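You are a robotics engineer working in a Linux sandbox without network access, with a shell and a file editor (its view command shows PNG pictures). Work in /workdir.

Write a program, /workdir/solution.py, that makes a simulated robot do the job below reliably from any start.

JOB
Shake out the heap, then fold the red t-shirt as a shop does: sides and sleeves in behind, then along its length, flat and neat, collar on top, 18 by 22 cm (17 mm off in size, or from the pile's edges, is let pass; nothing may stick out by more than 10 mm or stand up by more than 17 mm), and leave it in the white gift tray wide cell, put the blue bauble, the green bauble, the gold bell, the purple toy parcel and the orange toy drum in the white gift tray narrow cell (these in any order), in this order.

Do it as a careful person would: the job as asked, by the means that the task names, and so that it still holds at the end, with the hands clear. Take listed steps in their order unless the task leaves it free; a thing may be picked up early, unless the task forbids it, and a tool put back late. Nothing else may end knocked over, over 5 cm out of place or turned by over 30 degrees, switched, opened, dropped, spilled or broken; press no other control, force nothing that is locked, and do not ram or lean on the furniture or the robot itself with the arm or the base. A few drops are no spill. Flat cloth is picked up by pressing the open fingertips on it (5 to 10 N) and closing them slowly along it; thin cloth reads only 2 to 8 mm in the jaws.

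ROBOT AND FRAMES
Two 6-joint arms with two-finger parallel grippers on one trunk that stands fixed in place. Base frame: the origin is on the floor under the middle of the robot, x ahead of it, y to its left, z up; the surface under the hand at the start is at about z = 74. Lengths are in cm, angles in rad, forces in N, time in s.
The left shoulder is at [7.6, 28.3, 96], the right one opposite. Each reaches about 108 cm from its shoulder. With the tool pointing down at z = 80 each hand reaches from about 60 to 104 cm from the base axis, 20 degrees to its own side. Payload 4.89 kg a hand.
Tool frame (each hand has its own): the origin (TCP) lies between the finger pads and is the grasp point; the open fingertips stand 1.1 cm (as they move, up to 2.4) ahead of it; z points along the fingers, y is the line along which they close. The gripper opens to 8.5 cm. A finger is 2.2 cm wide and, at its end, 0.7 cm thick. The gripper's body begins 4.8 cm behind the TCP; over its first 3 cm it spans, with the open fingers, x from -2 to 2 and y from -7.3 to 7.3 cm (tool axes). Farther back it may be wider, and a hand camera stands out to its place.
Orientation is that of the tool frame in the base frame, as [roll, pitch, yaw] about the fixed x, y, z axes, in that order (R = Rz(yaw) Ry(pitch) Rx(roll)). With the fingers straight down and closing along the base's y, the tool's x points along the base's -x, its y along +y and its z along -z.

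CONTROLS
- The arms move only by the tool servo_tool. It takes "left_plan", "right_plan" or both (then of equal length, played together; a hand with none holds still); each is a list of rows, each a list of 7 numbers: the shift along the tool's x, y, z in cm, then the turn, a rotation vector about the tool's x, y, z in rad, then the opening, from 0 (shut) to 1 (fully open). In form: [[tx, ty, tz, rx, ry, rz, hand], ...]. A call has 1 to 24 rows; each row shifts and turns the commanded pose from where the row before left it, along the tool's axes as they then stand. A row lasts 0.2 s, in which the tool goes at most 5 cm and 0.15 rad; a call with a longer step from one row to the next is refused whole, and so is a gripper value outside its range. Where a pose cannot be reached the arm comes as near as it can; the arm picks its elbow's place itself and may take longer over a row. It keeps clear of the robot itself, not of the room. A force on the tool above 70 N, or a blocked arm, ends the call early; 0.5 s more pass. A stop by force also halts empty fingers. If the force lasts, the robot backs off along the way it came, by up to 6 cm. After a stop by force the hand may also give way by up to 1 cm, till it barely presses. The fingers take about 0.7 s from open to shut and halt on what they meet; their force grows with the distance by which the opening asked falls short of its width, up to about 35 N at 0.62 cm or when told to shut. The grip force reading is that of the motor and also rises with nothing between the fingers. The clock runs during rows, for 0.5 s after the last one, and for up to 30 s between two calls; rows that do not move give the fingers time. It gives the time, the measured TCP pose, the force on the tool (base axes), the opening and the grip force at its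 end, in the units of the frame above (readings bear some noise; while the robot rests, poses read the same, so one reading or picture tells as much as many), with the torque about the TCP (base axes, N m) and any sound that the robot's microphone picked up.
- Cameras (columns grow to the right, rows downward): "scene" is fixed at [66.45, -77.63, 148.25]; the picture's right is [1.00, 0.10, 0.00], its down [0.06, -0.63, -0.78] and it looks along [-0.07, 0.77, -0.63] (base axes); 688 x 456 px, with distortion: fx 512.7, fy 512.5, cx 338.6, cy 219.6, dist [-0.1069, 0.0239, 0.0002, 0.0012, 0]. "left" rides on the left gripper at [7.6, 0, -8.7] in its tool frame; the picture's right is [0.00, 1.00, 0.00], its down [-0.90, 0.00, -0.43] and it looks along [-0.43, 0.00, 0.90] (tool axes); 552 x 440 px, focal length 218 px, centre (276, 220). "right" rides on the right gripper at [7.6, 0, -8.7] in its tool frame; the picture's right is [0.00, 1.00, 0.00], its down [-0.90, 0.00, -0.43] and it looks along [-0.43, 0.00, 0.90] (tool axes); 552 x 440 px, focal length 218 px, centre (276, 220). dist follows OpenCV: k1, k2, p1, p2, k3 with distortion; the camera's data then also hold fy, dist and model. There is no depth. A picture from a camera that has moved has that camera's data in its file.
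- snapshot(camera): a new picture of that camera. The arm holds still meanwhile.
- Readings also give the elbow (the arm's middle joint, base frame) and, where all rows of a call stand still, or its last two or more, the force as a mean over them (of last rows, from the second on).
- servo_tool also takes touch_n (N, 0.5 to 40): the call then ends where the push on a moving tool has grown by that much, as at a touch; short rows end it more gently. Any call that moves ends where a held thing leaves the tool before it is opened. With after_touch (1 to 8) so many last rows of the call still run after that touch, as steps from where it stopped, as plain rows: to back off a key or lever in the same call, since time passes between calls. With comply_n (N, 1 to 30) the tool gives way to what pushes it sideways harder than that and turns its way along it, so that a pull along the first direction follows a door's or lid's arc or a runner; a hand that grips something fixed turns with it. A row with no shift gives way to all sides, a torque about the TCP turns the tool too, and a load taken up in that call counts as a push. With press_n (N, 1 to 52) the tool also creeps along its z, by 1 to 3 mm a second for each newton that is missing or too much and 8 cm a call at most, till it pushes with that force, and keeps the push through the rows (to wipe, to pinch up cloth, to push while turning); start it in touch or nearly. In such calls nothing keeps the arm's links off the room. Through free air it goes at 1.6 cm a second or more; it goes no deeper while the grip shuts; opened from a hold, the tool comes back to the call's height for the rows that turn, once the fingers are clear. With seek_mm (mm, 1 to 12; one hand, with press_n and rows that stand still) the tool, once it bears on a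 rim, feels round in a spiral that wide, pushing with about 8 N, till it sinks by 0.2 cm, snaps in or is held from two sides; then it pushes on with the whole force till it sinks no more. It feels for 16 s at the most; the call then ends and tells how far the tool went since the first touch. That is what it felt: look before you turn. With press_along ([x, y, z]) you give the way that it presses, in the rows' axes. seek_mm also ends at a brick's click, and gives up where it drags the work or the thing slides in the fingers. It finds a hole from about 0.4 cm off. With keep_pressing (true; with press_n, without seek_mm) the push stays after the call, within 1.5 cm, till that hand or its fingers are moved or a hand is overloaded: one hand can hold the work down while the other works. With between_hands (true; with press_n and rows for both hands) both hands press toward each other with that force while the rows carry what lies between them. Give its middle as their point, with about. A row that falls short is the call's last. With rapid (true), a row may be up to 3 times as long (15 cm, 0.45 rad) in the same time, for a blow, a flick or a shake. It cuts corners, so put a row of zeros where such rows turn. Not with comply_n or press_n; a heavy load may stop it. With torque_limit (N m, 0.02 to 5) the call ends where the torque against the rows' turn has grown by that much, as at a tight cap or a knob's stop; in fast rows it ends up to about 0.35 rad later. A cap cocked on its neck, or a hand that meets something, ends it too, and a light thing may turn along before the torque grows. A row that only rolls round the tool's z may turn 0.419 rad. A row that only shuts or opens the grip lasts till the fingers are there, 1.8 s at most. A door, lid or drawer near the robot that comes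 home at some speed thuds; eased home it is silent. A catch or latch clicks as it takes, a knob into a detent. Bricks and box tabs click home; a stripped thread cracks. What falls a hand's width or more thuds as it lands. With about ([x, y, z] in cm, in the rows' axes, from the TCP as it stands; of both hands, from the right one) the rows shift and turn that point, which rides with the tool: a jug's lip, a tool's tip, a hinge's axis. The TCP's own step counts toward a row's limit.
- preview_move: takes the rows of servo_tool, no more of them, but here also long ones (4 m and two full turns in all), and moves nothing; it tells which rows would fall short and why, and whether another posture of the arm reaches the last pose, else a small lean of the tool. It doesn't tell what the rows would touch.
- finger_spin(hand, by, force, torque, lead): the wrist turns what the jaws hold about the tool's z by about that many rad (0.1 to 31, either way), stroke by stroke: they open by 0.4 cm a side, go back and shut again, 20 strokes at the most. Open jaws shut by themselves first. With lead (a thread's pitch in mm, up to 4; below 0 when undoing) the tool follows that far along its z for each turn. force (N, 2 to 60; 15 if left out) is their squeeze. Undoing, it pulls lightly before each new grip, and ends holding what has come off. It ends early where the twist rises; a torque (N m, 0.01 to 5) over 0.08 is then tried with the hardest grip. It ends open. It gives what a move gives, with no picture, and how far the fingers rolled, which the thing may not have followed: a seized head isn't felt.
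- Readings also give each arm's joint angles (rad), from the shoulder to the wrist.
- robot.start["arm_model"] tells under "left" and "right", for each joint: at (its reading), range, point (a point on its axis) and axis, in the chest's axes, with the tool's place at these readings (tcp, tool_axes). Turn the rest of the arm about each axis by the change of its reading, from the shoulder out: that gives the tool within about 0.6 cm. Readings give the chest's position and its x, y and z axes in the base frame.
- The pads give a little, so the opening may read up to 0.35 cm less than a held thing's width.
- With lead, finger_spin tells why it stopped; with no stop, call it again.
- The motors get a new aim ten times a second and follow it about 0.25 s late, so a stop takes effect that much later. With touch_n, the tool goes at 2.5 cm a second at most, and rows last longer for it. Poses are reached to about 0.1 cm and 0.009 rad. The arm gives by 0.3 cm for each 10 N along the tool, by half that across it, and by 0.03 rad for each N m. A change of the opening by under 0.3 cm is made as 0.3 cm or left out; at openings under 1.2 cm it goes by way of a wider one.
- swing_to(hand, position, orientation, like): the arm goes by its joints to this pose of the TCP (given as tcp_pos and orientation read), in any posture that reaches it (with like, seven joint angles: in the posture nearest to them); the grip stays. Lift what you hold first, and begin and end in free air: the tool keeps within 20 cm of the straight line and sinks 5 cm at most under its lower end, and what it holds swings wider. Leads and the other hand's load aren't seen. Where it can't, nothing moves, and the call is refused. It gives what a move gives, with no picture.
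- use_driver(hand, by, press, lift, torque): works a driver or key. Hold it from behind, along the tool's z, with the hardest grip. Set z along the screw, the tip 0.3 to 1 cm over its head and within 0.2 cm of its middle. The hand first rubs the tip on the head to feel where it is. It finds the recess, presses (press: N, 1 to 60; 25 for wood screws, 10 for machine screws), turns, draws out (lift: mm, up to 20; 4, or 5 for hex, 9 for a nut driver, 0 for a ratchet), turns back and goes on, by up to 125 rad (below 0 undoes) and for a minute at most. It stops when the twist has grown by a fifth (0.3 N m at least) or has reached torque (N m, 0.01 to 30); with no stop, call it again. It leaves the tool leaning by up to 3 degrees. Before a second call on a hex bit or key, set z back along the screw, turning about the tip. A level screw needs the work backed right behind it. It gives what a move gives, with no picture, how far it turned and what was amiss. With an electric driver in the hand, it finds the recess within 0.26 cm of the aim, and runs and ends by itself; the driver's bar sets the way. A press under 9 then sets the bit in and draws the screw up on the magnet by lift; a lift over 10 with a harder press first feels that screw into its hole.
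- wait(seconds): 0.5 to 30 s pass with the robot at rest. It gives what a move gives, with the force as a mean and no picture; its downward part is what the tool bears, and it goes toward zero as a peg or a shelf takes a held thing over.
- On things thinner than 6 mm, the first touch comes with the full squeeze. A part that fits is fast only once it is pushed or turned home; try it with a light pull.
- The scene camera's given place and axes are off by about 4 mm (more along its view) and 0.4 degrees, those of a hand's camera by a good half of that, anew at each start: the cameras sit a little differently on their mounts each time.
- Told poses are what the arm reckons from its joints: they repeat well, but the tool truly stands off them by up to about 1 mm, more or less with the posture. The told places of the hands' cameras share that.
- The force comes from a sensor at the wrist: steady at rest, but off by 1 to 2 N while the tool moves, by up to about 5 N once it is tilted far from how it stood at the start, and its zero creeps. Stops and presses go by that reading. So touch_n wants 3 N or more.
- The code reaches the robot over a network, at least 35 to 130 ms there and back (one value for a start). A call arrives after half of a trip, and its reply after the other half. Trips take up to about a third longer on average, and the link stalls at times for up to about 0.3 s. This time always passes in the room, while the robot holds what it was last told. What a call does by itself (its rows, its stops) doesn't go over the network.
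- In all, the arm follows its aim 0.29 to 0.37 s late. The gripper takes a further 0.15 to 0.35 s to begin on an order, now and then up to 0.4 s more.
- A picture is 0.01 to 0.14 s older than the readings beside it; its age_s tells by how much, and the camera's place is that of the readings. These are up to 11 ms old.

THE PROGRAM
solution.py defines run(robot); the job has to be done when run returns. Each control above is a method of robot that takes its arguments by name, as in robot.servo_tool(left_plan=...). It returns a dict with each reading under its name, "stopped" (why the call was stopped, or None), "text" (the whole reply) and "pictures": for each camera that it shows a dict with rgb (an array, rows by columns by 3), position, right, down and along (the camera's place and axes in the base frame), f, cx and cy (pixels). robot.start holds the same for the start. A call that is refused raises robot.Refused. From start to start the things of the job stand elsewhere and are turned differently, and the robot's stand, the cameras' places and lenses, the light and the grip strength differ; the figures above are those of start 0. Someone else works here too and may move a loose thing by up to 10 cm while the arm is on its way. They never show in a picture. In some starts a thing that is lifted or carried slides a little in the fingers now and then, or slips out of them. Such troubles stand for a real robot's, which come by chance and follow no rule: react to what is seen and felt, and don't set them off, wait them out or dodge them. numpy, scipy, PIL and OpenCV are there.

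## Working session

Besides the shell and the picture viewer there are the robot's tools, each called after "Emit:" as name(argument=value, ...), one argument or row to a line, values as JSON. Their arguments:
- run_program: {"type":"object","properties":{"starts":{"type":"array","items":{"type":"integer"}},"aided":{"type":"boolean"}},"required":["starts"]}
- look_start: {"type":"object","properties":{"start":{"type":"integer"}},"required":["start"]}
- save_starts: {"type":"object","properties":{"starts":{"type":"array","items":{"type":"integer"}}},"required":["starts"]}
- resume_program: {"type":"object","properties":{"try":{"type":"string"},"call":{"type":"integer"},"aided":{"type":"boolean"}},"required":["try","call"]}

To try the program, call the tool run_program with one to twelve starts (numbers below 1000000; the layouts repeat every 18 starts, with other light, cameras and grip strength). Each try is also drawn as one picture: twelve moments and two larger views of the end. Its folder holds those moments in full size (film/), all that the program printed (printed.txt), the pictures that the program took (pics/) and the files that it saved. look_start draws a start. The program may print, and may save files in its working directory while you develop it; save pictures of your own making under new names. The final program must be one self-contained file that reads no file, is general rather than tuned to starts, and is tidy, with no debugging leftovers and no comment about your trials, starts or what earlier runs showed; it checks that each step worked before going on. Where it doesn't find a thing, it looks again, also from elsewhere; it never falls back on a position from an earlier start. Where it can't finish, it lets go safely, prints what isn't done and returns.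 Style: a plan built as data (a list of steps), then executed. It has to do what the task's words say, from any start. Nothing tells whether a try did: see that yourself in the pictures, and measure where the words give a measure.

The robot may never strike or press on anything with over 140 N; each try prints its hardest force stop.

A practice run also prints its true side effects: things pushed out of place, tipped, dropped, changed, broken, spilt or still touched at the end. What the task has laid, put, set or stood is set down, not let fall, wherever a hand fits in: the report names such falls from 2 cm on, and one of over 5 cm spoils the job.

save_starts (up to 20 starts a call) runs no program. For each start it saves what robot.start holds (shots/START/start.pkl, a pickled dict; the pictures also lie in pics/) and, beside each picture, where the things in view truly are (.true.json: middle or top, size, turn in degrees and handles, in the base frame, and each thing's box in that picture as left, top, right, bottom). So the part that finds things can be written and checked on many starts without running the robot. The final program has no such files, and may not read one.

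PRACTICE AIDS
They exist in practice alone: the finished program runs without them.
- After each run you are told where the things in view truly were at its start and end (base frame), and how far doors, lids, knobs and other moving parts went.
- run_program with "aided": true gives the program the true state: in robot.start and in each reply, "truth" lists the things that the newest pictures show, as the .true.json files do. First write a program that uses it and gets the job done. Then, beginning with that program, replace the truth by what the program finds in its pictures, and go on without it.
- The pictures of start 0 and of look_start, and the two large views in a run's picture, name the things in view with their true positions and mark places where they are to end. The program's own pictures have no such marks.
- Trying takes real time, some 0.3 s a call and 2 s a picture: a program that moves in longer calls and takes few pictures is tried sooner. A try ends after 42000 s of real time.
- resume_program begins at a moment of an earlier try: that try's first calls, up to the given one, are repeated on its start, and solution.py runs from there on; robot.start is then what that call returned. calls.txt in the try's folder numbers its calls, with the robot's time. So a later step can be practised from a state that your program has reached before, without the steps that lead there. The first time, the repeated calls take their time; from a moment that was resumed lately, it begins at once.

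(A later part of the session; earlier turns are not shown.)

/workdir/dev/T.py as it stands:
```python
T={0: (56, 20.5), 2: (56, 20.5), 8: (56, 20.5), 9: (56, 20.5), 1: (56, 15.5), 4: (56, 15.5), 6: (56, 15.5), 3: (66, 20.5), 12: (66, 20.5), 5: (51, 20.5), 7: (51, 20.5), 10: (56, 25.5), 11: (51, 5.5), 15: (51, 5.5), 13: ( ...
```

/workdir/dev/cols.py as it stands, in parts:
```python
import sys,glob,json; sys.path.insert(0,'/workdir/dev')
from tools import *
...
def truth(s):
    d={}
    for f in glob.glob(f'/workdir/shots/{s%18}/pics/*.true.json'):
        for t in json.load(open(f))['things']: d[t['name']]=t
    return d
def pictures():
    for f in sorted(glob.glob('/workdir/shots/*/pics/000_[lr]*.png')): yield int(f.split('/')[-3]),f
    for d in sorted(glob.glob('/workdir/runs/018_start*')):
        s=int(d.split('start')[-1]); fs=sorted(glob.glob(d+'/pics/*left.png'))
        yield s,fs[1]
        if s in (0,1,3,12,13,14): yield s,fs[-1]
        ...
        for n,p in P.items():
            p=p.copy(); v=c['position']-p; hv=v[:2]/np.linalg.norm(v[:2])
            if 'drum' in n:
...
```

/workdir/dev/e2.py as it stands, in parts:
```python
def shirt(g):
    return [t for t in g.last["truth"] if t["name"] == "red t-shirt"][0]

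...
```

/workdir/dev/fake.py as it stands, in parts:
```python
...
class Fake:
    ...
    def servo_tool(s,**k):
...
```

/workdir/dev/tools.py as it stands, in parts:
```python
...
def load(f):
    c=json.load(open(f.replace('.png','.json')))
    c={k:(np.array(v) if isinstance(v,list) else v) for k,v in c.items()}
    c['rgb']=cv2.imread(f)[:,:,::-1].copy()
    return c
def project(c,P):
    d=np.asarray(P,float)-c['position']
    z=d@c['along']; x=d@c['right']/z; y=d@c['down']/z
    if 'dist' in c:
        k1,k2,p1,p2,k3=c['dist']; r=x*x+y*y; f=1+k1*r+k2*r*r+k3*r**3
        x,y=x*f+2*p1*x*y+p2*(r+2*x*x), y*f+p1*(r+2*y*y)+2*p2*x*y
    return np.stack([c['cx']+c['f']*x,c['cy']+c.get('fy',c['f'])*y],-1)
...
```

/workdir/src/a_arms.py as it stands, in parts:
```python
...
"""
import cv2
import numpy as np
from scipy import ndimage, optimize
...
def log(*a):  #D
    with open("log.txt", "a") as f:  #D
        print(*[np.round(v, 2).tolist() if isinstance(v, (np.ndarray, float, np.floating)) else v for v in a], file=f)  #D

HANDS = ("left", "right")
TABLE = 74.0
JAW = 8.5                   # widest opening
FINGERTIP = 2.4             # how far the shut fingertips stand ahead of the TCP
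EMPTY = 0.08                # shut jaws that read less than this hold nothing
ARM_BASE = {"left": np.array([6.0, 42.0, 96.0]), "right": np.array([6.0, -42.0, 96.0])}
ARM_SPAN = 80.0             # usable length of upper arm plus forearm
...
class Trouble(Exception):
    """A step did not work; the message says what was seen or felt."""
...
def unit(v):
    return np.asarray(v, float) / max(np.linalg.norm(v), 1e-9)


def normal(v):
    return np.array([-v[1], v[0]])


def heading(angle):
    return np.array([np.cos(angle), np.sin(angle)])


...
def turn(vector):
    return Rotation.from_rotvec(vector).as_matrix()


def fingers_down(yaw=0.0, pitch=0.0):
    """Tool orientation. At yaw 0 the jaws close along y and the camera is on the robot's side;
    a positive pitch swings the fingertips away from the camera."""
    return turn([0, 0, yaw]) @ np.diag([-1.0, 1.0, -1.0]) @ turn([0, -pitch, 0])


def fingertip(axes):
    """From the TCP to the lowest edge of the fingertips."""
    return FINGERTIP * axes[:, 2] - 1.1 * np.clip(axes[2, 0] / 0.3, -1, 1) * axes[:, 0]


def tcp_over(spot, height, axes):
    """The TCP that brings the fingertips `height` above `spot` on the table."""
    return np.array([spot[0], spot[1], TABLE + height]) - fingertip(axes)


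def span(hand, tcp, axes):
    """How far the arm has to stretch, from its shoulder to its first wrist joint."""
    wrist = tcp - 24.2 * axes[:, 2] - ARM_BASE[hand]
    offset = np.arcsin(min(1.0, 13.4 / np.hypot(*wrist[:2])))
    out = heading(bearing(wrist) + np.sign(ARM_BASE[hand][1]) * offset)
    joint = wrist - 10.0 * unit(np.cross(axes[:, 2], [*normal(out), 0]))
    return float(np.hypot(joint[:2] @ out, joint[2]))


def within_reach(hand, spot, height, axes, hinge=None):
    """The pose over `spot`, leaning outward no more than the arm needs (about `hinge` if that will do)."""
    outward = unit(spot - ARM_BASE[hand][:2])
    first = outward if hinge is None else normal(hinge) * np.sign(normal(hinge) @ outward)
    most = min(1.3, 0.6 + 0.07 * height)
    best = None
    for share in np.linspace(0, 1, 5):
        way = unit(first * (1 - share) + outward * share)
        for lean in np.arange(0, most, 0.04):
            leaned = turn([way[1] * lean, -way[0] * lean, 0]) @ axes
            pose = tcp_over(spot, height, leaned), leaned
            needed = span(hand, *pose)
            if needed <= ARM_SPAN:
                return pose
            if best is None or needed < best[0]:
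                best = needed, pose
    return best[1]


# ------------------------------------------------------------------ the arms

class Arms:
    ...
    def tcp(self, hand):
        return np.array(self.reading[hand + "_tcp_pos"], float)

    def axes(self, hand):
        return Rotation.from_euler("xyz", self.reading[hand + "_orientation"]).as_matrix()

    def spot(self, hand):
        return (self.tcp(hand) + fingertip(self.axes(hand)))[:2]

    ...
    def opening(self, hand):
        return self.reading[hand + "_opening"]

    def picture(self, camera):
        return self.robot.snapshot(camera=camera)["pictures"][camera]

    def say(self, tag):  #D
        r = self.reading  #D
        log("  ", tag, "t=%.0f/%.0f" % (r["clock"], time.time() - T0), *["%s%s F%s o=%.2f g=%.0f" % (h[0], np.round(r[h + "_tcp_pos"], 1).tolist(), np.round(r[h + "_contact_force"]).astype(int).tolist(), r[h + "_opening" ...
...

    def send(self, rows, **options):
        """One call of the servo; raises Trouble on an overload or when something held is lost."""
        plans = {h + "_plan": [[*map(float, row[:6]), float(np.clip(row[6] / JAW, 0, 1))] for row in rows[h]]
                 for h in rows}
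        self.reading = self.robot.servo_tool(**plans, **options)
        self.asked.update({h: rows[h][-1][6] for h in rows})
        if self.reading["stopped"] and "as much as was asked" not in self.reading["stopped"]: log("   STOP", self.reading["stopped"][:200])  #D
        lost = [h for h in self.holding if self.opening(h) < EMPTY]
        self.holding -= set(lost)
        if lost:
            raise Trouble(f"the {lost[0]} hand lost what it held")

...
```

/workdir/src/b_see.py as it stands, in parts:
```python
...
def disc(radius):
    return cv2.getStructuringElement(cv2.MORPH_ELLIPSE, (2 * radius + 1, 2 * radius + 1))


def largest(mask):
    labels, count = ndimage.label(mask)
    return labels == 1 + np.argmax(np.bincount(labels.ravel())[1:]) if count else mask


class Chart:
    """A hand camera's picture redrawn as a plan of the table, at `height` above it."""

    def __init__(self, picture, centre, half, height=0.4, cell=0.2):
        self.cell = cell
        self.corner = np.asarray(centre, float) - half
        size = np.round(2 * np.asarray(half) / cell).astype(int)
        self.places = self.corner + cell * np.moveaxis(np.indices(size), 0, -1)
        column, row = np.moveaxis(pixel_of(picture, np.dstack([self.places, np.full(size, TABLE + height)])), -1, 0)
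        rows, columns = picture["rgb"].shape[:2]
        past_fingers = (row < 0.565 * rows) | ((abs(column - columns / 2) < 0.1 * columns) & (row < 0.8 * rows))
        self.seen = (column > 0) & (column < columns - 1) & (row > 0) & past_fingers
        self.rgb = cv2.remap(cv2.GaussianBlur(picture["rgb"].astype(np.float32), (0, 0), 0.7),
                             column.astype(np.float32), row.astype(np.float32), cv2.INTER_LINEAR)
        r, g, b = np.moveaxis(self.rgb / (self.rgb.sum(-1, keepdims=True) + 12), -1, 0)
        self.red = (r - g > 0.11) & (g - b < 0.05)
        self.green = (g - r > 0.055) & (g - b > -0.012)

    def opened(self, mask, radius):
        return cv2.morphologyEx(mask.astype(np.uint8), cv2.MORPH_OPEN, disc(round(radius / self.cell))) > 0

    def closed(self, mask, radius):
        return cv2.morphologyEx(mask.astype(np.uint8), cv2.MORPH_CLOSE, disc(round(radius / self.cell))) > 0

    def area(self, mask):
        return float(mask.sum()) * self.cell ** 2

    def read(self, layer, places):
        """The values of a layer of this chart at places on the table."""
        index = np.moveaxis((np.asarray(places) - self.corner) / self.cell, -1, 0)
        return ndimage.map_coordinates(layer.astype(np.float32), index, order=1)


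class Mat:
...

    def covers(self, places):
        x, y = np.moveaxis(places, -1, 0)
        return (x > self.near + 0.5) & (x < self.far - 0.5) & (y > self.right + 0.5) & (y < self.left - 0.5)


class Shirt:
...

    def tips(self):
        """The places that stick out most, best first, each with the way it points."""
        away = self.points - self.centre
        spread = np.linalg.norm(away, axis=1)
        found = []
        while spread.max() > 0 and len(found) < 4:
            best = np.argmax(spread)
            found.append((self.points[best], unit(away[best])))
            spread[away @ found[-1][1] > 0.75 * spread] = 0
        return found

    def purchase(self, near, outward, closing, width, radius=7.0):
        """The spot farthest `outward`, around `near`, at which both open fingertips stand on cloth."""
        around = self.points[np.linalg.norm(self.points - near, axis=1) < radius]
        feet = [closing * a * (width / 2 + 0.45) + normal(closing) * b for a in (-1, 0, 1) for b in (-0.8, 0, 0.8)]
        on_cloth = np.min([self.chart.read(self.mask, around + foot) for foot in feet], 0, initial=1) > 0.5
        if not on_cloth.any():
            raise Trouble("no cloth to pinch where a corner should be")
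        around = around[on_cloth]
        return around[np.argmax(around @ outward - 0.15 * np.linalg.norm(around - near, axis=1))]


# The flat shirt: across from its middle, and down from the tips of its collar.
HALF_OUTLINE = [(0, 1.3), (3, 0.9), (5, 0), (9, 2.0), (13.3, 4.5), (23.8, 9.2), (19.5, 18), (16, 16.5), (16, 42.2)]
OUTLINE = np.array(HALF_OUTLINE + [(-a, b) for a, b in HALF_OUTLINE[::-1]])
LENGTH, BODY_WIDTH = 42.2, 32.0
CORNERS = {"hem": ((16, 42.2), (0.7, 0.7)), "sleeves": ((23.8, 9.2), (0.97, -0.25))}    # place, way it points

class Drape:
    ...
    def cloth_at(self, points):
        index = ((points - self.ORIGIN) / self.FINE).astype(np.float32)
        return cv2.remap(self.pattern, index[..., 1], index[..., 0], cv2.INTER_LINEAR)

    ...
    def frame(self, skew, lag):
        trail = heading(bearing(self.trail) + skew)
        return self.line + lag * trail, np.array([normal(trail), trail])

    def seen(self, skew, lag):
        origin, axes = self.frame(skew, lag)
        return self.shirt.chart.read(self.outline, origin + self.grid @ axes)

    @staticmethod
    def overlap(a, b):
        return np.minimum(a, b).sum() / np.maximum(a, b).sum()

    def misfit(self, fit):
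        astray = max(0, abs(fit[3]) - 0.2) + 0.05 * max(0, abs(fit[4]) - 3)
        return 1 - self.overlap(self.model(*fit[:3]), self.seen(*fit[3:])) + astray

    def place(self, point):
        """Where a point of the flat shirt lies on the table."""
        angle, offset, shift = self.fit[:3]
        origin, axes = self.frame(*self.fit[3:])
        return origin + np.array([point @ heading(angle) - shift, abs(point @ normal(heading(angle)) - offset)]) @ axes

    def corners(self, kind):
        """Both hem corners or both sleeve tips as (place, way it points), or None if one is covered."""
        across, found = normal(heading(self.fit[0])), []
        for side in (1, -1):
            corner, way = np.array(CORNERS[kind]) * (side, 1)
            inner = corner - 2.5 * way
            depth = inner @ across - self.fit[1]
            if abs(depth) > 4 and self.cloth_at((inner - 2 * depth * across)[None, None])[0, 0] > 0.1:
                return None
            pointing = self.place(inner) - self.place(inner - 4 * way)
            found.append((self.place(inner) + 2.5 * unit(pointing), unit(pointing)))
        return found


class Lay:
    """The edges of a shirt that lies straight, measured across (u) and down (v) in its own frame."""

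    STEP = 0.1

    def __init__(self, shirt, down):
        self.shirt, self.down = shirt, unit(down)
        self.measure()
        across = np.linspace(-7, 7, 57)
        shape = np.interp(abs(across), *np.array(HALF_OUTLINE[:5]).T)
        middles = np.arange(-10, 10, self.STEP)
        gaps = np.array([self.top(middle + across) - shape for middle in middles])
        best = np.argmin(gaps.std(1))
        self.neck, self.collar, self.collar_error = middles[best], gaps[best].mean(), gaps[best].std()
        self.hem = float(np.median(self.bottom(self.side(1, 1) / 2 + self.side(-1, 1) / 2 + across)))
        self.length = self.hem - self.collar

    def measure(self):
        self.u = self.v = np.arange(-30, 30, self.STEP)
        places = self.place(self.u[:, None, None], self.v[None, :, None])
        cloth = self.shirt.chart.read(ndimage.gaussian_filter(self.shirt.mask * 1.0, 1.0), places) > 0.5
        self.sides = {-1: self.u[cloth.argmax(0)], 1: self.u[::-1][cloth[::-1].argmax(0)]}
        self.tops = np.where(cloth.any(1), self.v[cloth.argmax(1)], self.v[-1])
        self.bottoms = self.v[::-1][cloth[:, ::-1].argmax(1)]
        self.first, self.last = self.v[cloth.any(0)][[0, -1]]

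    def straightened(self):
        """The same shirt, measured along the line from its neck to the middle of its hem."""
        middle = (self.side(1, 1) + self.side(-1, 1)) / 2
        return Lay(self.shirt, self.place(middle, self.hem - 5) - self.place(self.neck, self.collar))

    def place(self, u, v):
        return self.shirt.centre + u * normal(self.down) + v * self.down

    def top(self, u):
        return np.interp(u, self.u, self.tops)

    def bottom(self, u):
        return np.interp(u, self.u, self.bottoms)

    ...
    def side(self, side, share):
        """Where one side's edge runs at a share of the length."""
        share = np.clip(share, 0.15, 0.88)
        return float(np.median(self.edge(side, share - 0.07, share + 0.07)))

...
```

```bash
cd /workdir; cp -r src dev/src_018; python3 - <<'E'
p='src/a_arms.py'; s=open(p).read()
a=s.index("def fingertip(axes):"); b=s.index("# ------------------------------------------------------------------ the arms")
s=s[:a]+'''def fingertip(axes):
    """From the TCP to the lowest edge of the fingertips."""
    return FINGERTIP * axes[..., 2] - 1.1 * np.clip(axes[..., 2, :1] / 0.3, -1, 1) * axes[..., 0]


def tcp_over(spot, height, axes):
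    """The TCP that brings the fingertips `height` above `spot` on the table."""
    return np.array([spot[0], spot[1], TABLE + height]) - fingertip(axes)


def strain(hand, spot, height, choices):
    """For each orientation: by how much it would overstretch the arm, cramp it, or dip the hand's body."""
    fingers = choices[..., 2]
    wrist = tcp_over(spot, height, choices) - 24.2 * fingers
    distance = {h: np.linalg.norm((wrist - ARM_BASE[h])[:, :2], axis=1) for h in HANDS}
    wrist = wrist - ARM_BASE[hand]
    offset = np.sign(ARM_BASE[hand][1]) * np.arcsin(np.minimum(1, 13.4 / distance[hand]))
    plane = np.arctan2(wrist[:, 1], wrist[:, 0]) + offset
    out = np.stack([np.cos(plane), np.sin(plane), 0 * plane], 1)
    back = np.cross(fingers, np.cross((0, 0, 1), out))
    joint = wrist - 10.0 * back / np.maximum(np.linalg.norm(back, axis=1, keepdims=True), 1e-6)
    faults = [np.hypot((joint * out).sum(1), joint[:, 2]) - ARM_SPAN,
              30 * (np.arccos(-fingers[:, 2].clip(-1, 1)) - min(1.3, 0.62 + 0.07 * height)),
              *((32 if h == hand else 38) - distance[h] for h in HANDS)]
    return np.maximum(faults, 0).sum(0)


LEANS = np.mgrid[-43:44, -43:44].reshape(2, -1).T * 0.03
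LEAN_TURNS = turn(LEANS @ np.array([[0, -1, 0], [1, 0, 0]]))


def within_reach(hand, spot, height, axes, hinge=(0, 0)):
    """The pose over `spot`, leaning no more than the arm needs (about `hinge` if that will do)."""
    choices = LEAN_TURNS @ axes
    best = choices[np.argmin(strain(hand, spot, height, choices) + (LEANS ** 2).sum(1) + 2 * (LEANS @ hinge) ** 2)]
    return tcp_over(spot, height, best), best


def square_on(hand, spot, yaw, pitch=0.0):
    """The orientation nearest to this one in which the arm can set both fingertips down on `spot`."""
    changes = np.mgrid[-10:11, -16:17].reshape(2, -1).T * 0.05
    choices = np.array([fingers_down(*angles) for angles in changes + (yaw, pitch)])
    return choices[np.argmin(strain(hand, spot, 3.0, choices) + changes ** 2 @ (2, 1))]


'''+s[b:]
a=s.index("    def send(self, rows")
s=s[:a]+'''    @staticmethod
    def plans(rows):
        return {h + "_plan": [[*map(float, row[:6]), float(np.clip(row[6] / JAW, 0, 1))] for row in rows[h]]
                for h in rows}

    def send(self, rows, **options):
        """One call of the servo; raises Trouble when something held is lost."""
        try:
            self.reading = self.robot.servo_tool(**self.plans(rows), **options)
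        except self.robot.Refused as refusal:
            raise Trouble(f"a move was refused: {refusal}") from None
        self.asked.update({h: rows[h][-1][6] for h in rows})
        if self.reading["stopped"] and "as much as was asked" not in self.reading["stopped"]: log("   STOP", self.reading["stopped"][:120])  #D
        lost = [h for h in self.holding if self.opening(h) < EMPTY]
        self.holding -= set(lost)
        if lost:
            self.say("lost")  #D
            raise Trouble(f"the {lost[0]} hand lost what it held")

    def track(self, ways, step, swing):
        """Cuts the hands' waypoints into equally many poses, each one row from the one before."""
        poses = {h: [(self.tcp(h), self.axes(h), self.asked[h])] for h in ways}
        for goals in zip(*ways.values()):
            legs = {}
            for h, goal in zip(ways, goals):
                here = poses[h][-1]
                there = [old if new is None else new for old, new in zip(here, (*goal, None, None))]
                legs[h] = (here, np.asarray(there[0], float) - here[0],
                           Rotation.from_matrix(here[1].T @ there[1]).as_rotvec(), there[2] - here[2])
            count = max(max(np.linalg.norm(shift) / step, np.linalg.norm(twist) / swing, 1)
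                        for _, shift, twist, _ in legs.values())
            for share in np.linspace(0, 1, int(np.ceil(count)) + 1)[1:]:
                for h, (here, shift, twist, widen) in legs.items():
                    poses[h].append((here[0] + shift * share, here[1] @ turn(twist * share), here[2] + widen * share))
        return poses

    @staticmethod
    def rows(poses):
        return [[*(a[1].T @ (b[0] - a[0])), *Rotation.from_matrix(a[1].T @ b[1]).as_rotvec(), b[2]]
                for a, b in zip(poses, poses[1:])]

    def reaches(self, ways):
        """Whether the arms can follow these waypoints; nothing moves."""
        rows = {h: self.rows(poses) for h, poses in self.track(ways, np.inf, np.inf).items()}
        try:
            answer = self.robot.preview_move(**self.plans(rows))["text"]
        except self.robot.Refused:
            log("   PREVIEW refused")  #D
            return False
        if "fall short" in answer: log("   PREVIEW", answer[:260].replace("\\n", " | "))  #D
        return "fall short" not in answer

    def move(self, ways, step=4.6, swing=0.135, **options):
        """Runs the waypoints of one or both hands together. With touch_n it tells whether it touched."""
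        poses = self.track(ways, step, swing)
        last = len(next(iter(poses.values()))) - 1
        for first in range(0, last, 24):
            end = min(first + 24, last)
            self.send({h: self.rows(poses[h][first:end + 1]) for h in poses}, **options)
            if "touch_n" in options and self.reading["stopped"]:
                return True
            for h in poses:
                miss = np.linalg.norm(self.tcp(h) - poses[h][end][0])
                if miss > 1.5:
                    self.say("SHORT"); log("     want", *[poses[k][end][0] for k in poses], [l[:200] for l in self.reading["text"].split("\\n") if "reach" in l or "block" in l])  #D
                    raise Trouble(f"the {h} hand stopped {miss:.0f} cm short")
        return False

    def set_jaws(self, openings, **options):
        self.holding -= {h for h, width in openings.items() if width > self.opening(h)}
        self.send({h: [[0] * 6 + [width]] for h, width in openings.items()}, **options)
'''
open(p,'w').write(s)

p='src/b_see.py'; s=open(p).read()
s=s.replace('''        self.cell = cell
''','''        self.cell, self.height, self.eye = cell, height, np.asarray(picture["position"], float) - (0, 0, TABLE)
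''')
s=s.replace('''        self.green = (g - r > 0.055) & (g - b > -0.012)
''','''        self.green = (g - r > 0.055) & (g - b > -0.012)
        self.hue, self.saturation, _ = np.moveaxis(cv2.cvtColor(self.rgb / 255, cv2.COLOR_RGB2HSV), -1, 0)

    def coloured(self, hues, saturation):
        return (self.hue > hues[0]) & (self.hue < hues[1]) & (self.saturation > saturation) & self.seen
''')
a=s.index("    def covers(self, places):"); b=s.index("    def tips(self):")
s=s[:a]+'''    def covers(self, places, margin=0.5):
        x, y = np.moveaxis(places, -1, 0)
        return (x > self.near - 1.5 + margin) & (x < self.far + 1 - margin) & (abs(y - self.centre[1]) < (self.left - self.right) / 2 - margin)


class Tray:
    """The gift tray, found by the bright lines of its rim. Its own axes run along and across the cells."""

    RIM, FLOOR = 4.0, 0.4
    HALF, WALLS = 13.9, (-15.05, -8.8, 15.05)
    LINES = np.vstack([np.linspace((-HALF, WALLS[0]), (-HALF, WALLS[2]), 60),
                       np.linspace((HALF, WALLS[0]), (HALF, WALLS[2]), 60),
                       np.linspace(np.c_[[-HALF] * 3, WALLS], np.c_[[HALF] * 3, WALLS], 56).reshape(-1, 2)])

    def __init__(self, picture, near):
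        chart = Chart(picture, near, (30, 30), self.RIM)
        light = np.log(chart.rgb.min(-1) + 20)
        lines = cv2.morphologyEx(light, cv2.MORPH_TOPHAT, disc(3)).clip(0, 0.15) / 0.15 * chart.seen
        lines = cv2.GaussianBlur(lines.astype(np.float32), (0, 0), 1.0)
        guesses = []
        for angle in np.r_[-0.6:0.61:0.03, np.pi - 0.6:np.pi + 0.61:0.03]:
            pattern = np.zeros((211, 211), np.float32)
            pattern[tuple(np.round(self.placed(self.LINES, (0, 0, angle)) / chart.cell + 105).astype(int).T)] = 1
            _, score, _, (column, row) = cv2.minMaxLoc(cv2.matchTemplate(np.pad(lines, 30), pattern, cv2.TM_CCORR))
            guesses.append((score, *chart.places[row + 75, column + 75], angle))
        start = np.array(max(guesses)[1:])
        self.pose = optimize.minimize(lambda pose: -chart.read(lines, self.placed(self.LINES, pose)).mean(), start,
                                      method="Nelder-Mead",
                                      options=dict(initial_simplex=np.vstack([start, start + np.diag([0.2, 0.2, 0.01])]))).x
        rim = self.placed(self.LINES, self.pose)
        self.score, self.shown = chart.read(lines, rim).sum() / max(1, chart.read(chart.seen, rim).sum()), chart.read(chart.seen, rim).mean()  #D
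        if chart.read(lines, rim).sum() < 0.4 * max(chart.read(chart.seen, rim).sum(), 0.6 * len(rim)):
            raise Trouble("no gift tray in view")
        self.centre = self.pose[:2]
        self.along = heading(self.pose[2]) * np.sign(np.cos(self.pose[2]))
        self.narrow, self.wide = self.placed(np.c_[(0, 0), np.convolve(self.WALLS, (0.5, 0.5), "valid")], self.pose)

    @staticmethod
    def placed(points, pose):
        return np.asarray(pose[:2]) + points @ np.array([heading(pose[2]), normal(heading(pose[2]))])

    def holds(self, cell, places, margin):
        """Whether places lie in a cell (0 narrow, 1 wide), at least `margin` from its walls."""
        along, across = (np.subtract(places, self.centre) @ way for way in (heading(self.pose[2]), normal(heading(self.pose[2]))))
        return (abs(along) < self.HALF - margin) & (across > self.WALLS[cell] + margin) & (across < self.WALLS[cell + 1] - margin)

    def covers(self, places, margin=0.5):
        return self.holds(1, places, margin)


class Shirt:
    """The shirt's outline in a chart and the star of its print; `ground` is the mat or the tray."""

    def __init__(self, chart, ground):
        self.chart, self.ground = chart, ground
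        red, free = chart.opened(chart.red & chart.seen, 0.4), ground.covers(chart.places)
        if chart.area(red & free) < 40:
            raise Trouble("no red shirt in view")
        pale = chart.rgb[..., 1] > 1.9 * np.median(chart.rgb[red & free][:, 1])
        motif = chart.opened(pale & ~chart.green & free, 0.4)
        if isinstance(ground, Tray):
            motif &= hull(red & free)
        pieces, _ = ndimage.label(chart.closed(red | motif, 0.4))
        self.mask = ndimage.binary_fill_holes(pieces == np.argmax(np.bincount(pieces[red & free])))
        self.print_area = chart.area(motif & self.mask)
        star = largest(chart.coloured((30, 65), 0.4) & self.mask)
        self.star = chart.places[star].mean(0) if chart.area(star) > 1.5 else None
        self.points = chart.places[self.mask]
        self.centre = self.points.mean(0)

'''+s[b:]
s=s.replace('''class Chart:''','''def hull(mask):
    corners = cv2.convexHull(np.argwhere(mask)[:, ::-1].astype(np.int32))
    return cv2.fillConvexPoly(np.zeros(mask.shape, np.uint8), corners, 1) > 0


class Chart:''')
a=s.index("    def tips(self):"); b=s.index("# The flat shirt:")
s=s[:a]+'''    def tips(self):
        """The places within safe reach that stick out most, best first, each with the way it points."""
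        points = self.points[self.ground.covers(self.points, 2.0 if isinstance(self.ground, Mat) else 5.0)]
        away = points - self.centre
        spread = np.linalg.norm(away, axis=1)
        found = []
        while spread.max(initial=0) > 0 and len(found) < 4:
            best = np.argmax(spread)
            found.append((points[best], unit(away[best])))
            spread[away @ found[-1][1] > 0.75 * spread] = 0
        if not found:
            raise Trouble("no part of the shirt lies where it can be pinched")
        return found

    def purchase(self, near, outward, closing, width, radius=7.0):
        """The spot farthest `outward`, around `near`, at which both open fingertips stand on cloth."""
        around = self.points[np.linalg.norm(self.points - near, axis=1) < radius]
        feet = [closing * a * (width / 2 + 0.45) + normal(closing) * b for a in (-1, 0, 1) for b in (-0.8, 0, 0.8)]
        margin = 0.3 if isinstance(self.ground, Mat) else 2.5
        around = around[np.all([(self.chart.read(self.mask, around + foot) > 0.5) & self.ground.covers(around + foot, margin)
                                for foot in feet], 0)]
        if not len(around):
            raise Trouble("no cloth to pinch where a corner should be")
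        return around[np.argmax(around @ outward - 0.15 * np.linalg.norm(around - near, axis=1))]


'''+s[b:]
s=s.replace('''    def corners(self, kind):''','''    def covered(self, point):
        """Whether another part of the shirt lies over or under this point of it."""
        across = normal(heading(self.fit[0]))
        depth = point @ across - self.fit[1]
        return abs(depth) > 4 and self.cloth_at((point - 2 * depth * across)[None, None])[0, 0] > 0.1

    def corners(self, kind):''')
s=s.replace('''        across, found = normal(heading(self.fit[0])), []
''','''        found = []
''').replace('''            depth = inner @ across - self.fit[1]
            if abs(depth) > 4 and self.cloth_at((inner - 2 * depth * across)[None, None])[0, 0] > 0.1:
''','''            if self.covered(inner):
''')
a=s.index("    def __init__(self, shirt, down):"); b=s.index("    def measure(self):")
s=s[:a]+'''    def __init__(self, shirt, down):
        if shirt.star is None:
            raise Trouble("the shirt's print does not show")
        self.shirt, self.down = shirt, unit(down)
        self.measure()
        self.neck, self.star = np.array([normal(self.down), self.down]) @ (shirt.star - shirt.centre)
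        across = np.linspace(-6, 6, 49)
        shape = np.interp(abs(across), *np.array(HALF_OUTLINE[:5]).T)
        gaps = min((self.top(self.neck + shift + across) - shape for shift in np.linspace(-1, 1, 11)), key=np.std)
        self.collar, self.collar_error = gaps.mean(), gaps.std()
        self.hem = float(np.median(self.bottom(self.side(1, 1) / 2 + self.side(-1, 1) / 2 + across)))
        self.length = self.hem - self.collar

'''+s[b:]
s=s.replace('''measured along the line from its neck to the middle of its hem."""''','''measured along the line from its star to the middle of its hem."""''')
s=s.replace("self.place(middle, self.hem - 5) - self.place(self.neck, self.collar))","self.place(middle, self.hem - 5) - self.shirt.star)")
s+='''

# width and the height of its middle, its hues and least saturation, its place along the narrow cell
Trinket = namedtuple("Trinket", "width middle hues saturation slot")
TRINKETS = {
    "purple toy parcel": Trinket(3.0, 1.4, (248, 295), 0.28, 10.0),
    "orange toy drum": Trinket(3.0, 1.3, (10, 32), 0.52, -10.0),
    "gold bell": Trinket(3.2, 1.2, (33, 56), 0.55, 0.0),
    "blue bauble": Trinket(3.5, 1.8, (210, 238), 0.52, 5.0),
    "green bauble": Trinket(3.5, 1.8, (120, 158), 0.47, -5.0),
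}


class Sighting:
    """A trinket in one picture: where it is if it stands as high as the tray's floor, and how it is turned."""

    def __init__(self, picture, name, near, half):
        trinket, drum = TRINKETS[name], "drum" in name
        chart = Chart(picture, near, half, Tray.FLOOR + trinket.middle, cell=0.1)
        colour = chart.opened(chart.coloured(trinket.hues, trinket.saturation), 0.1)
        body = chart.opened(ndimage.binary_fill_holes(chart.closed(colour, 0.5)), 0.2 if drum else 0.9)
        pieces, count = ndimage.label(body)
        blobs = [hull(pieces == i + 1) for i in range(count)]
        blobs = [blob for blob in blobs if (1.0 if drum else 4.5) < chart.area(blob) < 24
                 and chart.seen[ndimage.binary_dilation(blob, iterations=2)].all()]
        if not blobs:
            raise Trouble(f"no {name} in view")
        blob = max(blobs, key=lambda blob: chart.saturation[blob & colour].sum())
        self.spot, self.eye, self.height = chart.places[blob].mean(0), chart.eye, chart.height
        self.area = chart.area(blob)  #D
        if drum:    # only its side is orange
            self.spot = self.spot + 0.33 * trinket.width * unit(self.spot - self.eye[:2])
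        slope = np.dot(np.stack(np.gradient(cv2.GaussianBlur(chart.saturation, (0, 0), 1.2)), -1)[blob], (1, 1j))
        self.yaw = float(np.angle((slope ** 4 / (abs(slope) ** 2 + 1e-9)).sum()) / 4)

    def crossed(self, other):
        """With a sighting from elsewhere: the trinket's spot, and the height of what it stands on."""
        mine, its = ((s.eye[:2] - s.spot) / (s.eye[2] - s.height) for s in (self, other))
        rise = (other.spot - self.spot) @ (mine - its) / ((mine - its) @ (mine - its))
        log("     crossed", self.spot, other.spot, "rise", rise, "areas", self.area, other.area)  #D
        if np.linalg.norm(self.spot - other.spot + rise * (mine - its)) > 0.7 or not -2 < rise < 5:
            raise Trouble("the trinket has moved")
        rise *= rise > 1.2
        return self.spot + rise * mine, Tray.FLOOR + rise
'''
open(p,'w').write(s)
p='src/a_arms.py'; s=open(p).read()
s=s.replace("import cv2\n","from collections import namedtuple\n\nimport cv2\n",1)
open(p,'w').write(s)
E
cat > dev/tvis.py <<'E'
import sys; sys.path.insert(0,'/workdir/dev')
from cols import *
import os,time; os.chdir('/tmp')
exec(open('/workdir/src/a_arms.py').read()+open('/workdir/src/b_see.py').read())
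E={}
for s,f in pictures():
    c=load(f); tr=truth(s); t=np.array(T[s%18])
    line=f[9:].replace('/pics','')
    if 'runs' in f:
        t0=time.time()
        try: y=Tray(c,t+(3,-4)); line+=' tray %s %.3f sc %.2f sh %.2f %.1fs'%((y.centre-t).round(2),y.pose[2],y.score,y.shown,time.time()-t0)
        except Trouble as e: line+=' '+str(e)
        print(line)
    for n in TRINKETS:
        if n not in tr: continue
        p=np.array(tr[n]['centre']); u=project(c,p)
        try: g=Sighting(c,n,t+(-8,0),(22,30)); E.setdefault(n,[]).append([*(g.spot-p[:2]),g.area,(np.degrees(g.yaw)-tr[n]['yaw']+45)%90-45])
        except Trouble as e:
            if 25<u[0]<527 and 25<u[1]<220: print('   MISS',f[9:],n,u.round(),'angle %.0f'%np.degrees(np.arctan2(np.linalg.norm((c['position']-p)[:2]),c['position'][2]-p[2])))
np.set_printoptions(precision=2,suppress=True,linewidth=200)
for n,v in E.items():
    v=np.array(v); print(n,len(v),'mean',v.mean(0),'min',v.min(0),'max',v.max(0))
E
python3 dev/tvis.py
```

```text
   MISS shots/0/pics/000_right.png purple toy parcel [508.  34.] angle 41
   MISS shots/0/pics/000_right.png green bauble [387.  42.] angle 25
   MISS shots/12/pics/000_left.png orange toy drum [224.  40.] angle 17
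   MISS shots/13/pics/000_left.png orange toy drum [220.  90.] angle 14
   MISS shots/13/pics/000_right.png green bauble [446. 122.] angle 35
   MISS shots/14/pics/000_left.png orange toy drum [182.  93.] angle 21
   MISS shots/17/pics/000_right.png green bauble [370. 117.] angle 21
   MISS shots/2/pics/000_left.png orange toy drum [161.  47.] angle 26
   MISS shots/2/pics/000_right.png green bauble [432.  28.] angle 32
   MISS shots/5/pics/000_left.png orange toy drum [221.  63.] angle 16
   MISS shots/8/pics/000_left.png orange toy drum [152.  46.] angle 27
runs/018_start0/002_left.png tray [-0.27 -0.17] -0.002 sc 0.77 sh 0.99 0.3s
   MISS runs/018_start0/pics/002_left.png orange toy drum [326.  75.] angle 22
   MISS runs/018_start0/pics/002_left.png green bauble [197.  83.] angle 25
runs/018_start0/121_left.png tray [-0.1 -0.2] 0.000 sc 0.75 sh 0.84 0.3s
runs/018_start1/002_left.png tray [-0.1 -0. ] 0.000 sc 0.60 sh 1.00 0.3s
   MISS runs/018_start1/pics/002_left.png orange toy drum [321.  67.] angle 23
   MISS runs/018_start1/pics/002_left.png green bauble [191.  74.] angle 26
runs/018_start1/157_left.png tray [-0.27  0.02] 0.004 sc 0.72 sh 0.84 0.3s
   MISS runs/018_start1/pics/157_left.png green bauble [177.  36.] angle 37
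runs/018_start10/002_left.png tray [-0.1 -0.4] 0.000 sc 0.73 sh 1.00 0.5s
   MISS runs/018_start10/pics/002_left.png orange toy drum [353.  80.] angle 25
   MISS runs/018_start10/pics/002_left.png green bauble [225.  71.] angle 23
runs/018_start11/002_left.png tray [-0.3   0.05] 0.000 sc 0.73 sh 1.00 0.3s
   MISS runs/018_start11/pics/002_left.png purple toy parcel [212.  50.] angle 27
   MISS runs/018_start11/pics/002_left.png orange toy drum [245.  53.] angle 24
   MISS runs/018_start11/pics/002_left.png green bauble [109.  41.] angle 39
runs/018_start12/002_left.png tray [-0.41  0.12] 0.007 sc 0.72 sh 0.82 0.3s
   MISS runs/018_start12/pics/002_left.png orange toy drum [324. 139.] angle 13
   MISS runs/018_start12/pics/002_left.png green bauble [202. 133.] angle 19
runs/018_start12/113_left.png tray [-0.7  0.2] 0.000 sc 0.75 sh 0.85 0.3s
runs/018_start13/002_left.png tray [0.1  0.15] -0.000 sc 0.77 sh 0.74 0.3s
   MISS runs/018_start13/pics/002_left.png orange toy drum [282. 141.] angle 6
   MISS runs/018_start13/pics/002_left.png blue bauble [191. 139.] angle 21
   MISS runs/018_start13/pics/002_left.png green bauble [160. 138.] angle 27
runs/018_start13/086_left.png tray [-0.5   0.05] 0.000 sc 0.71 sh 0.83 0.3s
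   MISS runs/018_start13/pics/086_left.png green bauble [201.  52.] angle 33
runs/018_start14/002_left.png tray [-0.1   0.25] 0.000 sc 0.56 sh 0.87 0.3s
   MISS runs/018_start14/pics/002_left.png orange toy drum [334. 111.] angle 18
   MISS runs/018_start14/pics/002_left.png green bauble [209.  97.] angle 21
runs/018_start14/118_left.png tray [-0.5  0.4] -0.000 sc 0.53 sh 0.84 0.3s
runs/018_start15/002_left.png tray [0.1  0.25] -0.000 sc 0.82 sh 1.00 0.3s
   MISS runs/018_start15/pics/002_left.png purple toy parcel [218.  46.] angle 27
   MISS runs/018_start15/pics/002_left.png orange toy drum [251.  50.] angle 24
   MISS runs/018_start15/pics/002_left.png green bauble [115.  33.] angle 39
runs/018_start17/002_left.png tray [ 0.16 -0.21] -0.004 sc 0.81 sh 0.77 0.3s
   MISS runs/018_start17/pics/002_left.png orange toy drum [274. 137.] angle 6
   MISS runs/018_start17/pics/002_left.png blue bauble [182. 130.] angle 23
   MISS runs/018_start17/pics/002_left.png green bauble [151. 129.] angle 29
runs/018_start3/002_left.png tray [-0.1 -0. ] 0.000 sc 0.85 sh 0.82 0.3s
   MISS runs/018_start3/pics/002_left.png purple toy parcel [287. 127.] angle 9
   MISS runs/018_start3/pics/002_left.png orange toy drum [317. 125.] angle 14
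   MISS runs/018_start3/pics/002_left.png green bauble [195. 133.] angle 20
runs/018_start3/128_left.png tray [-0.35 -0.03] -0.004 sc 0.80 sh 0.84 0.3s
runs/018_start5/002_left.png tray [-0.1 -0.2] 0.000 sc 0.68 sh 1.00 0.3s
   MISS runs/018_start5/pics/002_left.png purple toy parcel [307.  37.] angle 27
   MISS runs/018_start5/pics/002_left.png orange toy drum [340.  34.] angle 29
   MISS runs/018_start5/pics/002_left.png blue bauble [241.  43.] angle 26
   MISS runs/018_start5/pics/002_left.png green bauble [207.  47.] angle 28
runs/018_start8/002_left.png tray [ 0.1 -0.2] 0.000 sc 0.79 sh 0.94 0.3s
   MISS runs/018_start8/pics/002_left.png orange toy drum [372.  66.] angle 29
   MISS runs/018_start8/pics/002_left.png green bauble [243.  77.] angle 20
orange toy drum 10 mean [  0.22  -0.2    2.35 -17.02] min [ -0.08  -0.91   1.45 -40.44] max [ 0.54  0.27  3.78 15.13]
gold bell 35 mean [ 0.25 -0.06  7.51 -6.65] min [ -0.72  -1.25   5.06 -34.72] max [ 0.94  1.14  9.45 24.41]
blue bauble 29 mean [-0.12 -0.03  7.2  -1.97] min [ -0.87  -0.73   5.16 -43.16] max [ 0.37  0.77  9.21 43.77]
purple toy parcel 25 mean [-0.18 -0.13  7.56 -1.51] min [ -0.73  -1.91   4.6  -13.34] max [ 0.25  0.49 12.08 12.22]
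green bauble 11 mean [-0.17  0.02  5.73  6.8 ] min [ -0.45  -0.9    4.78 -30.59] max [ 0.38  0.4   7.68 40.51]
```

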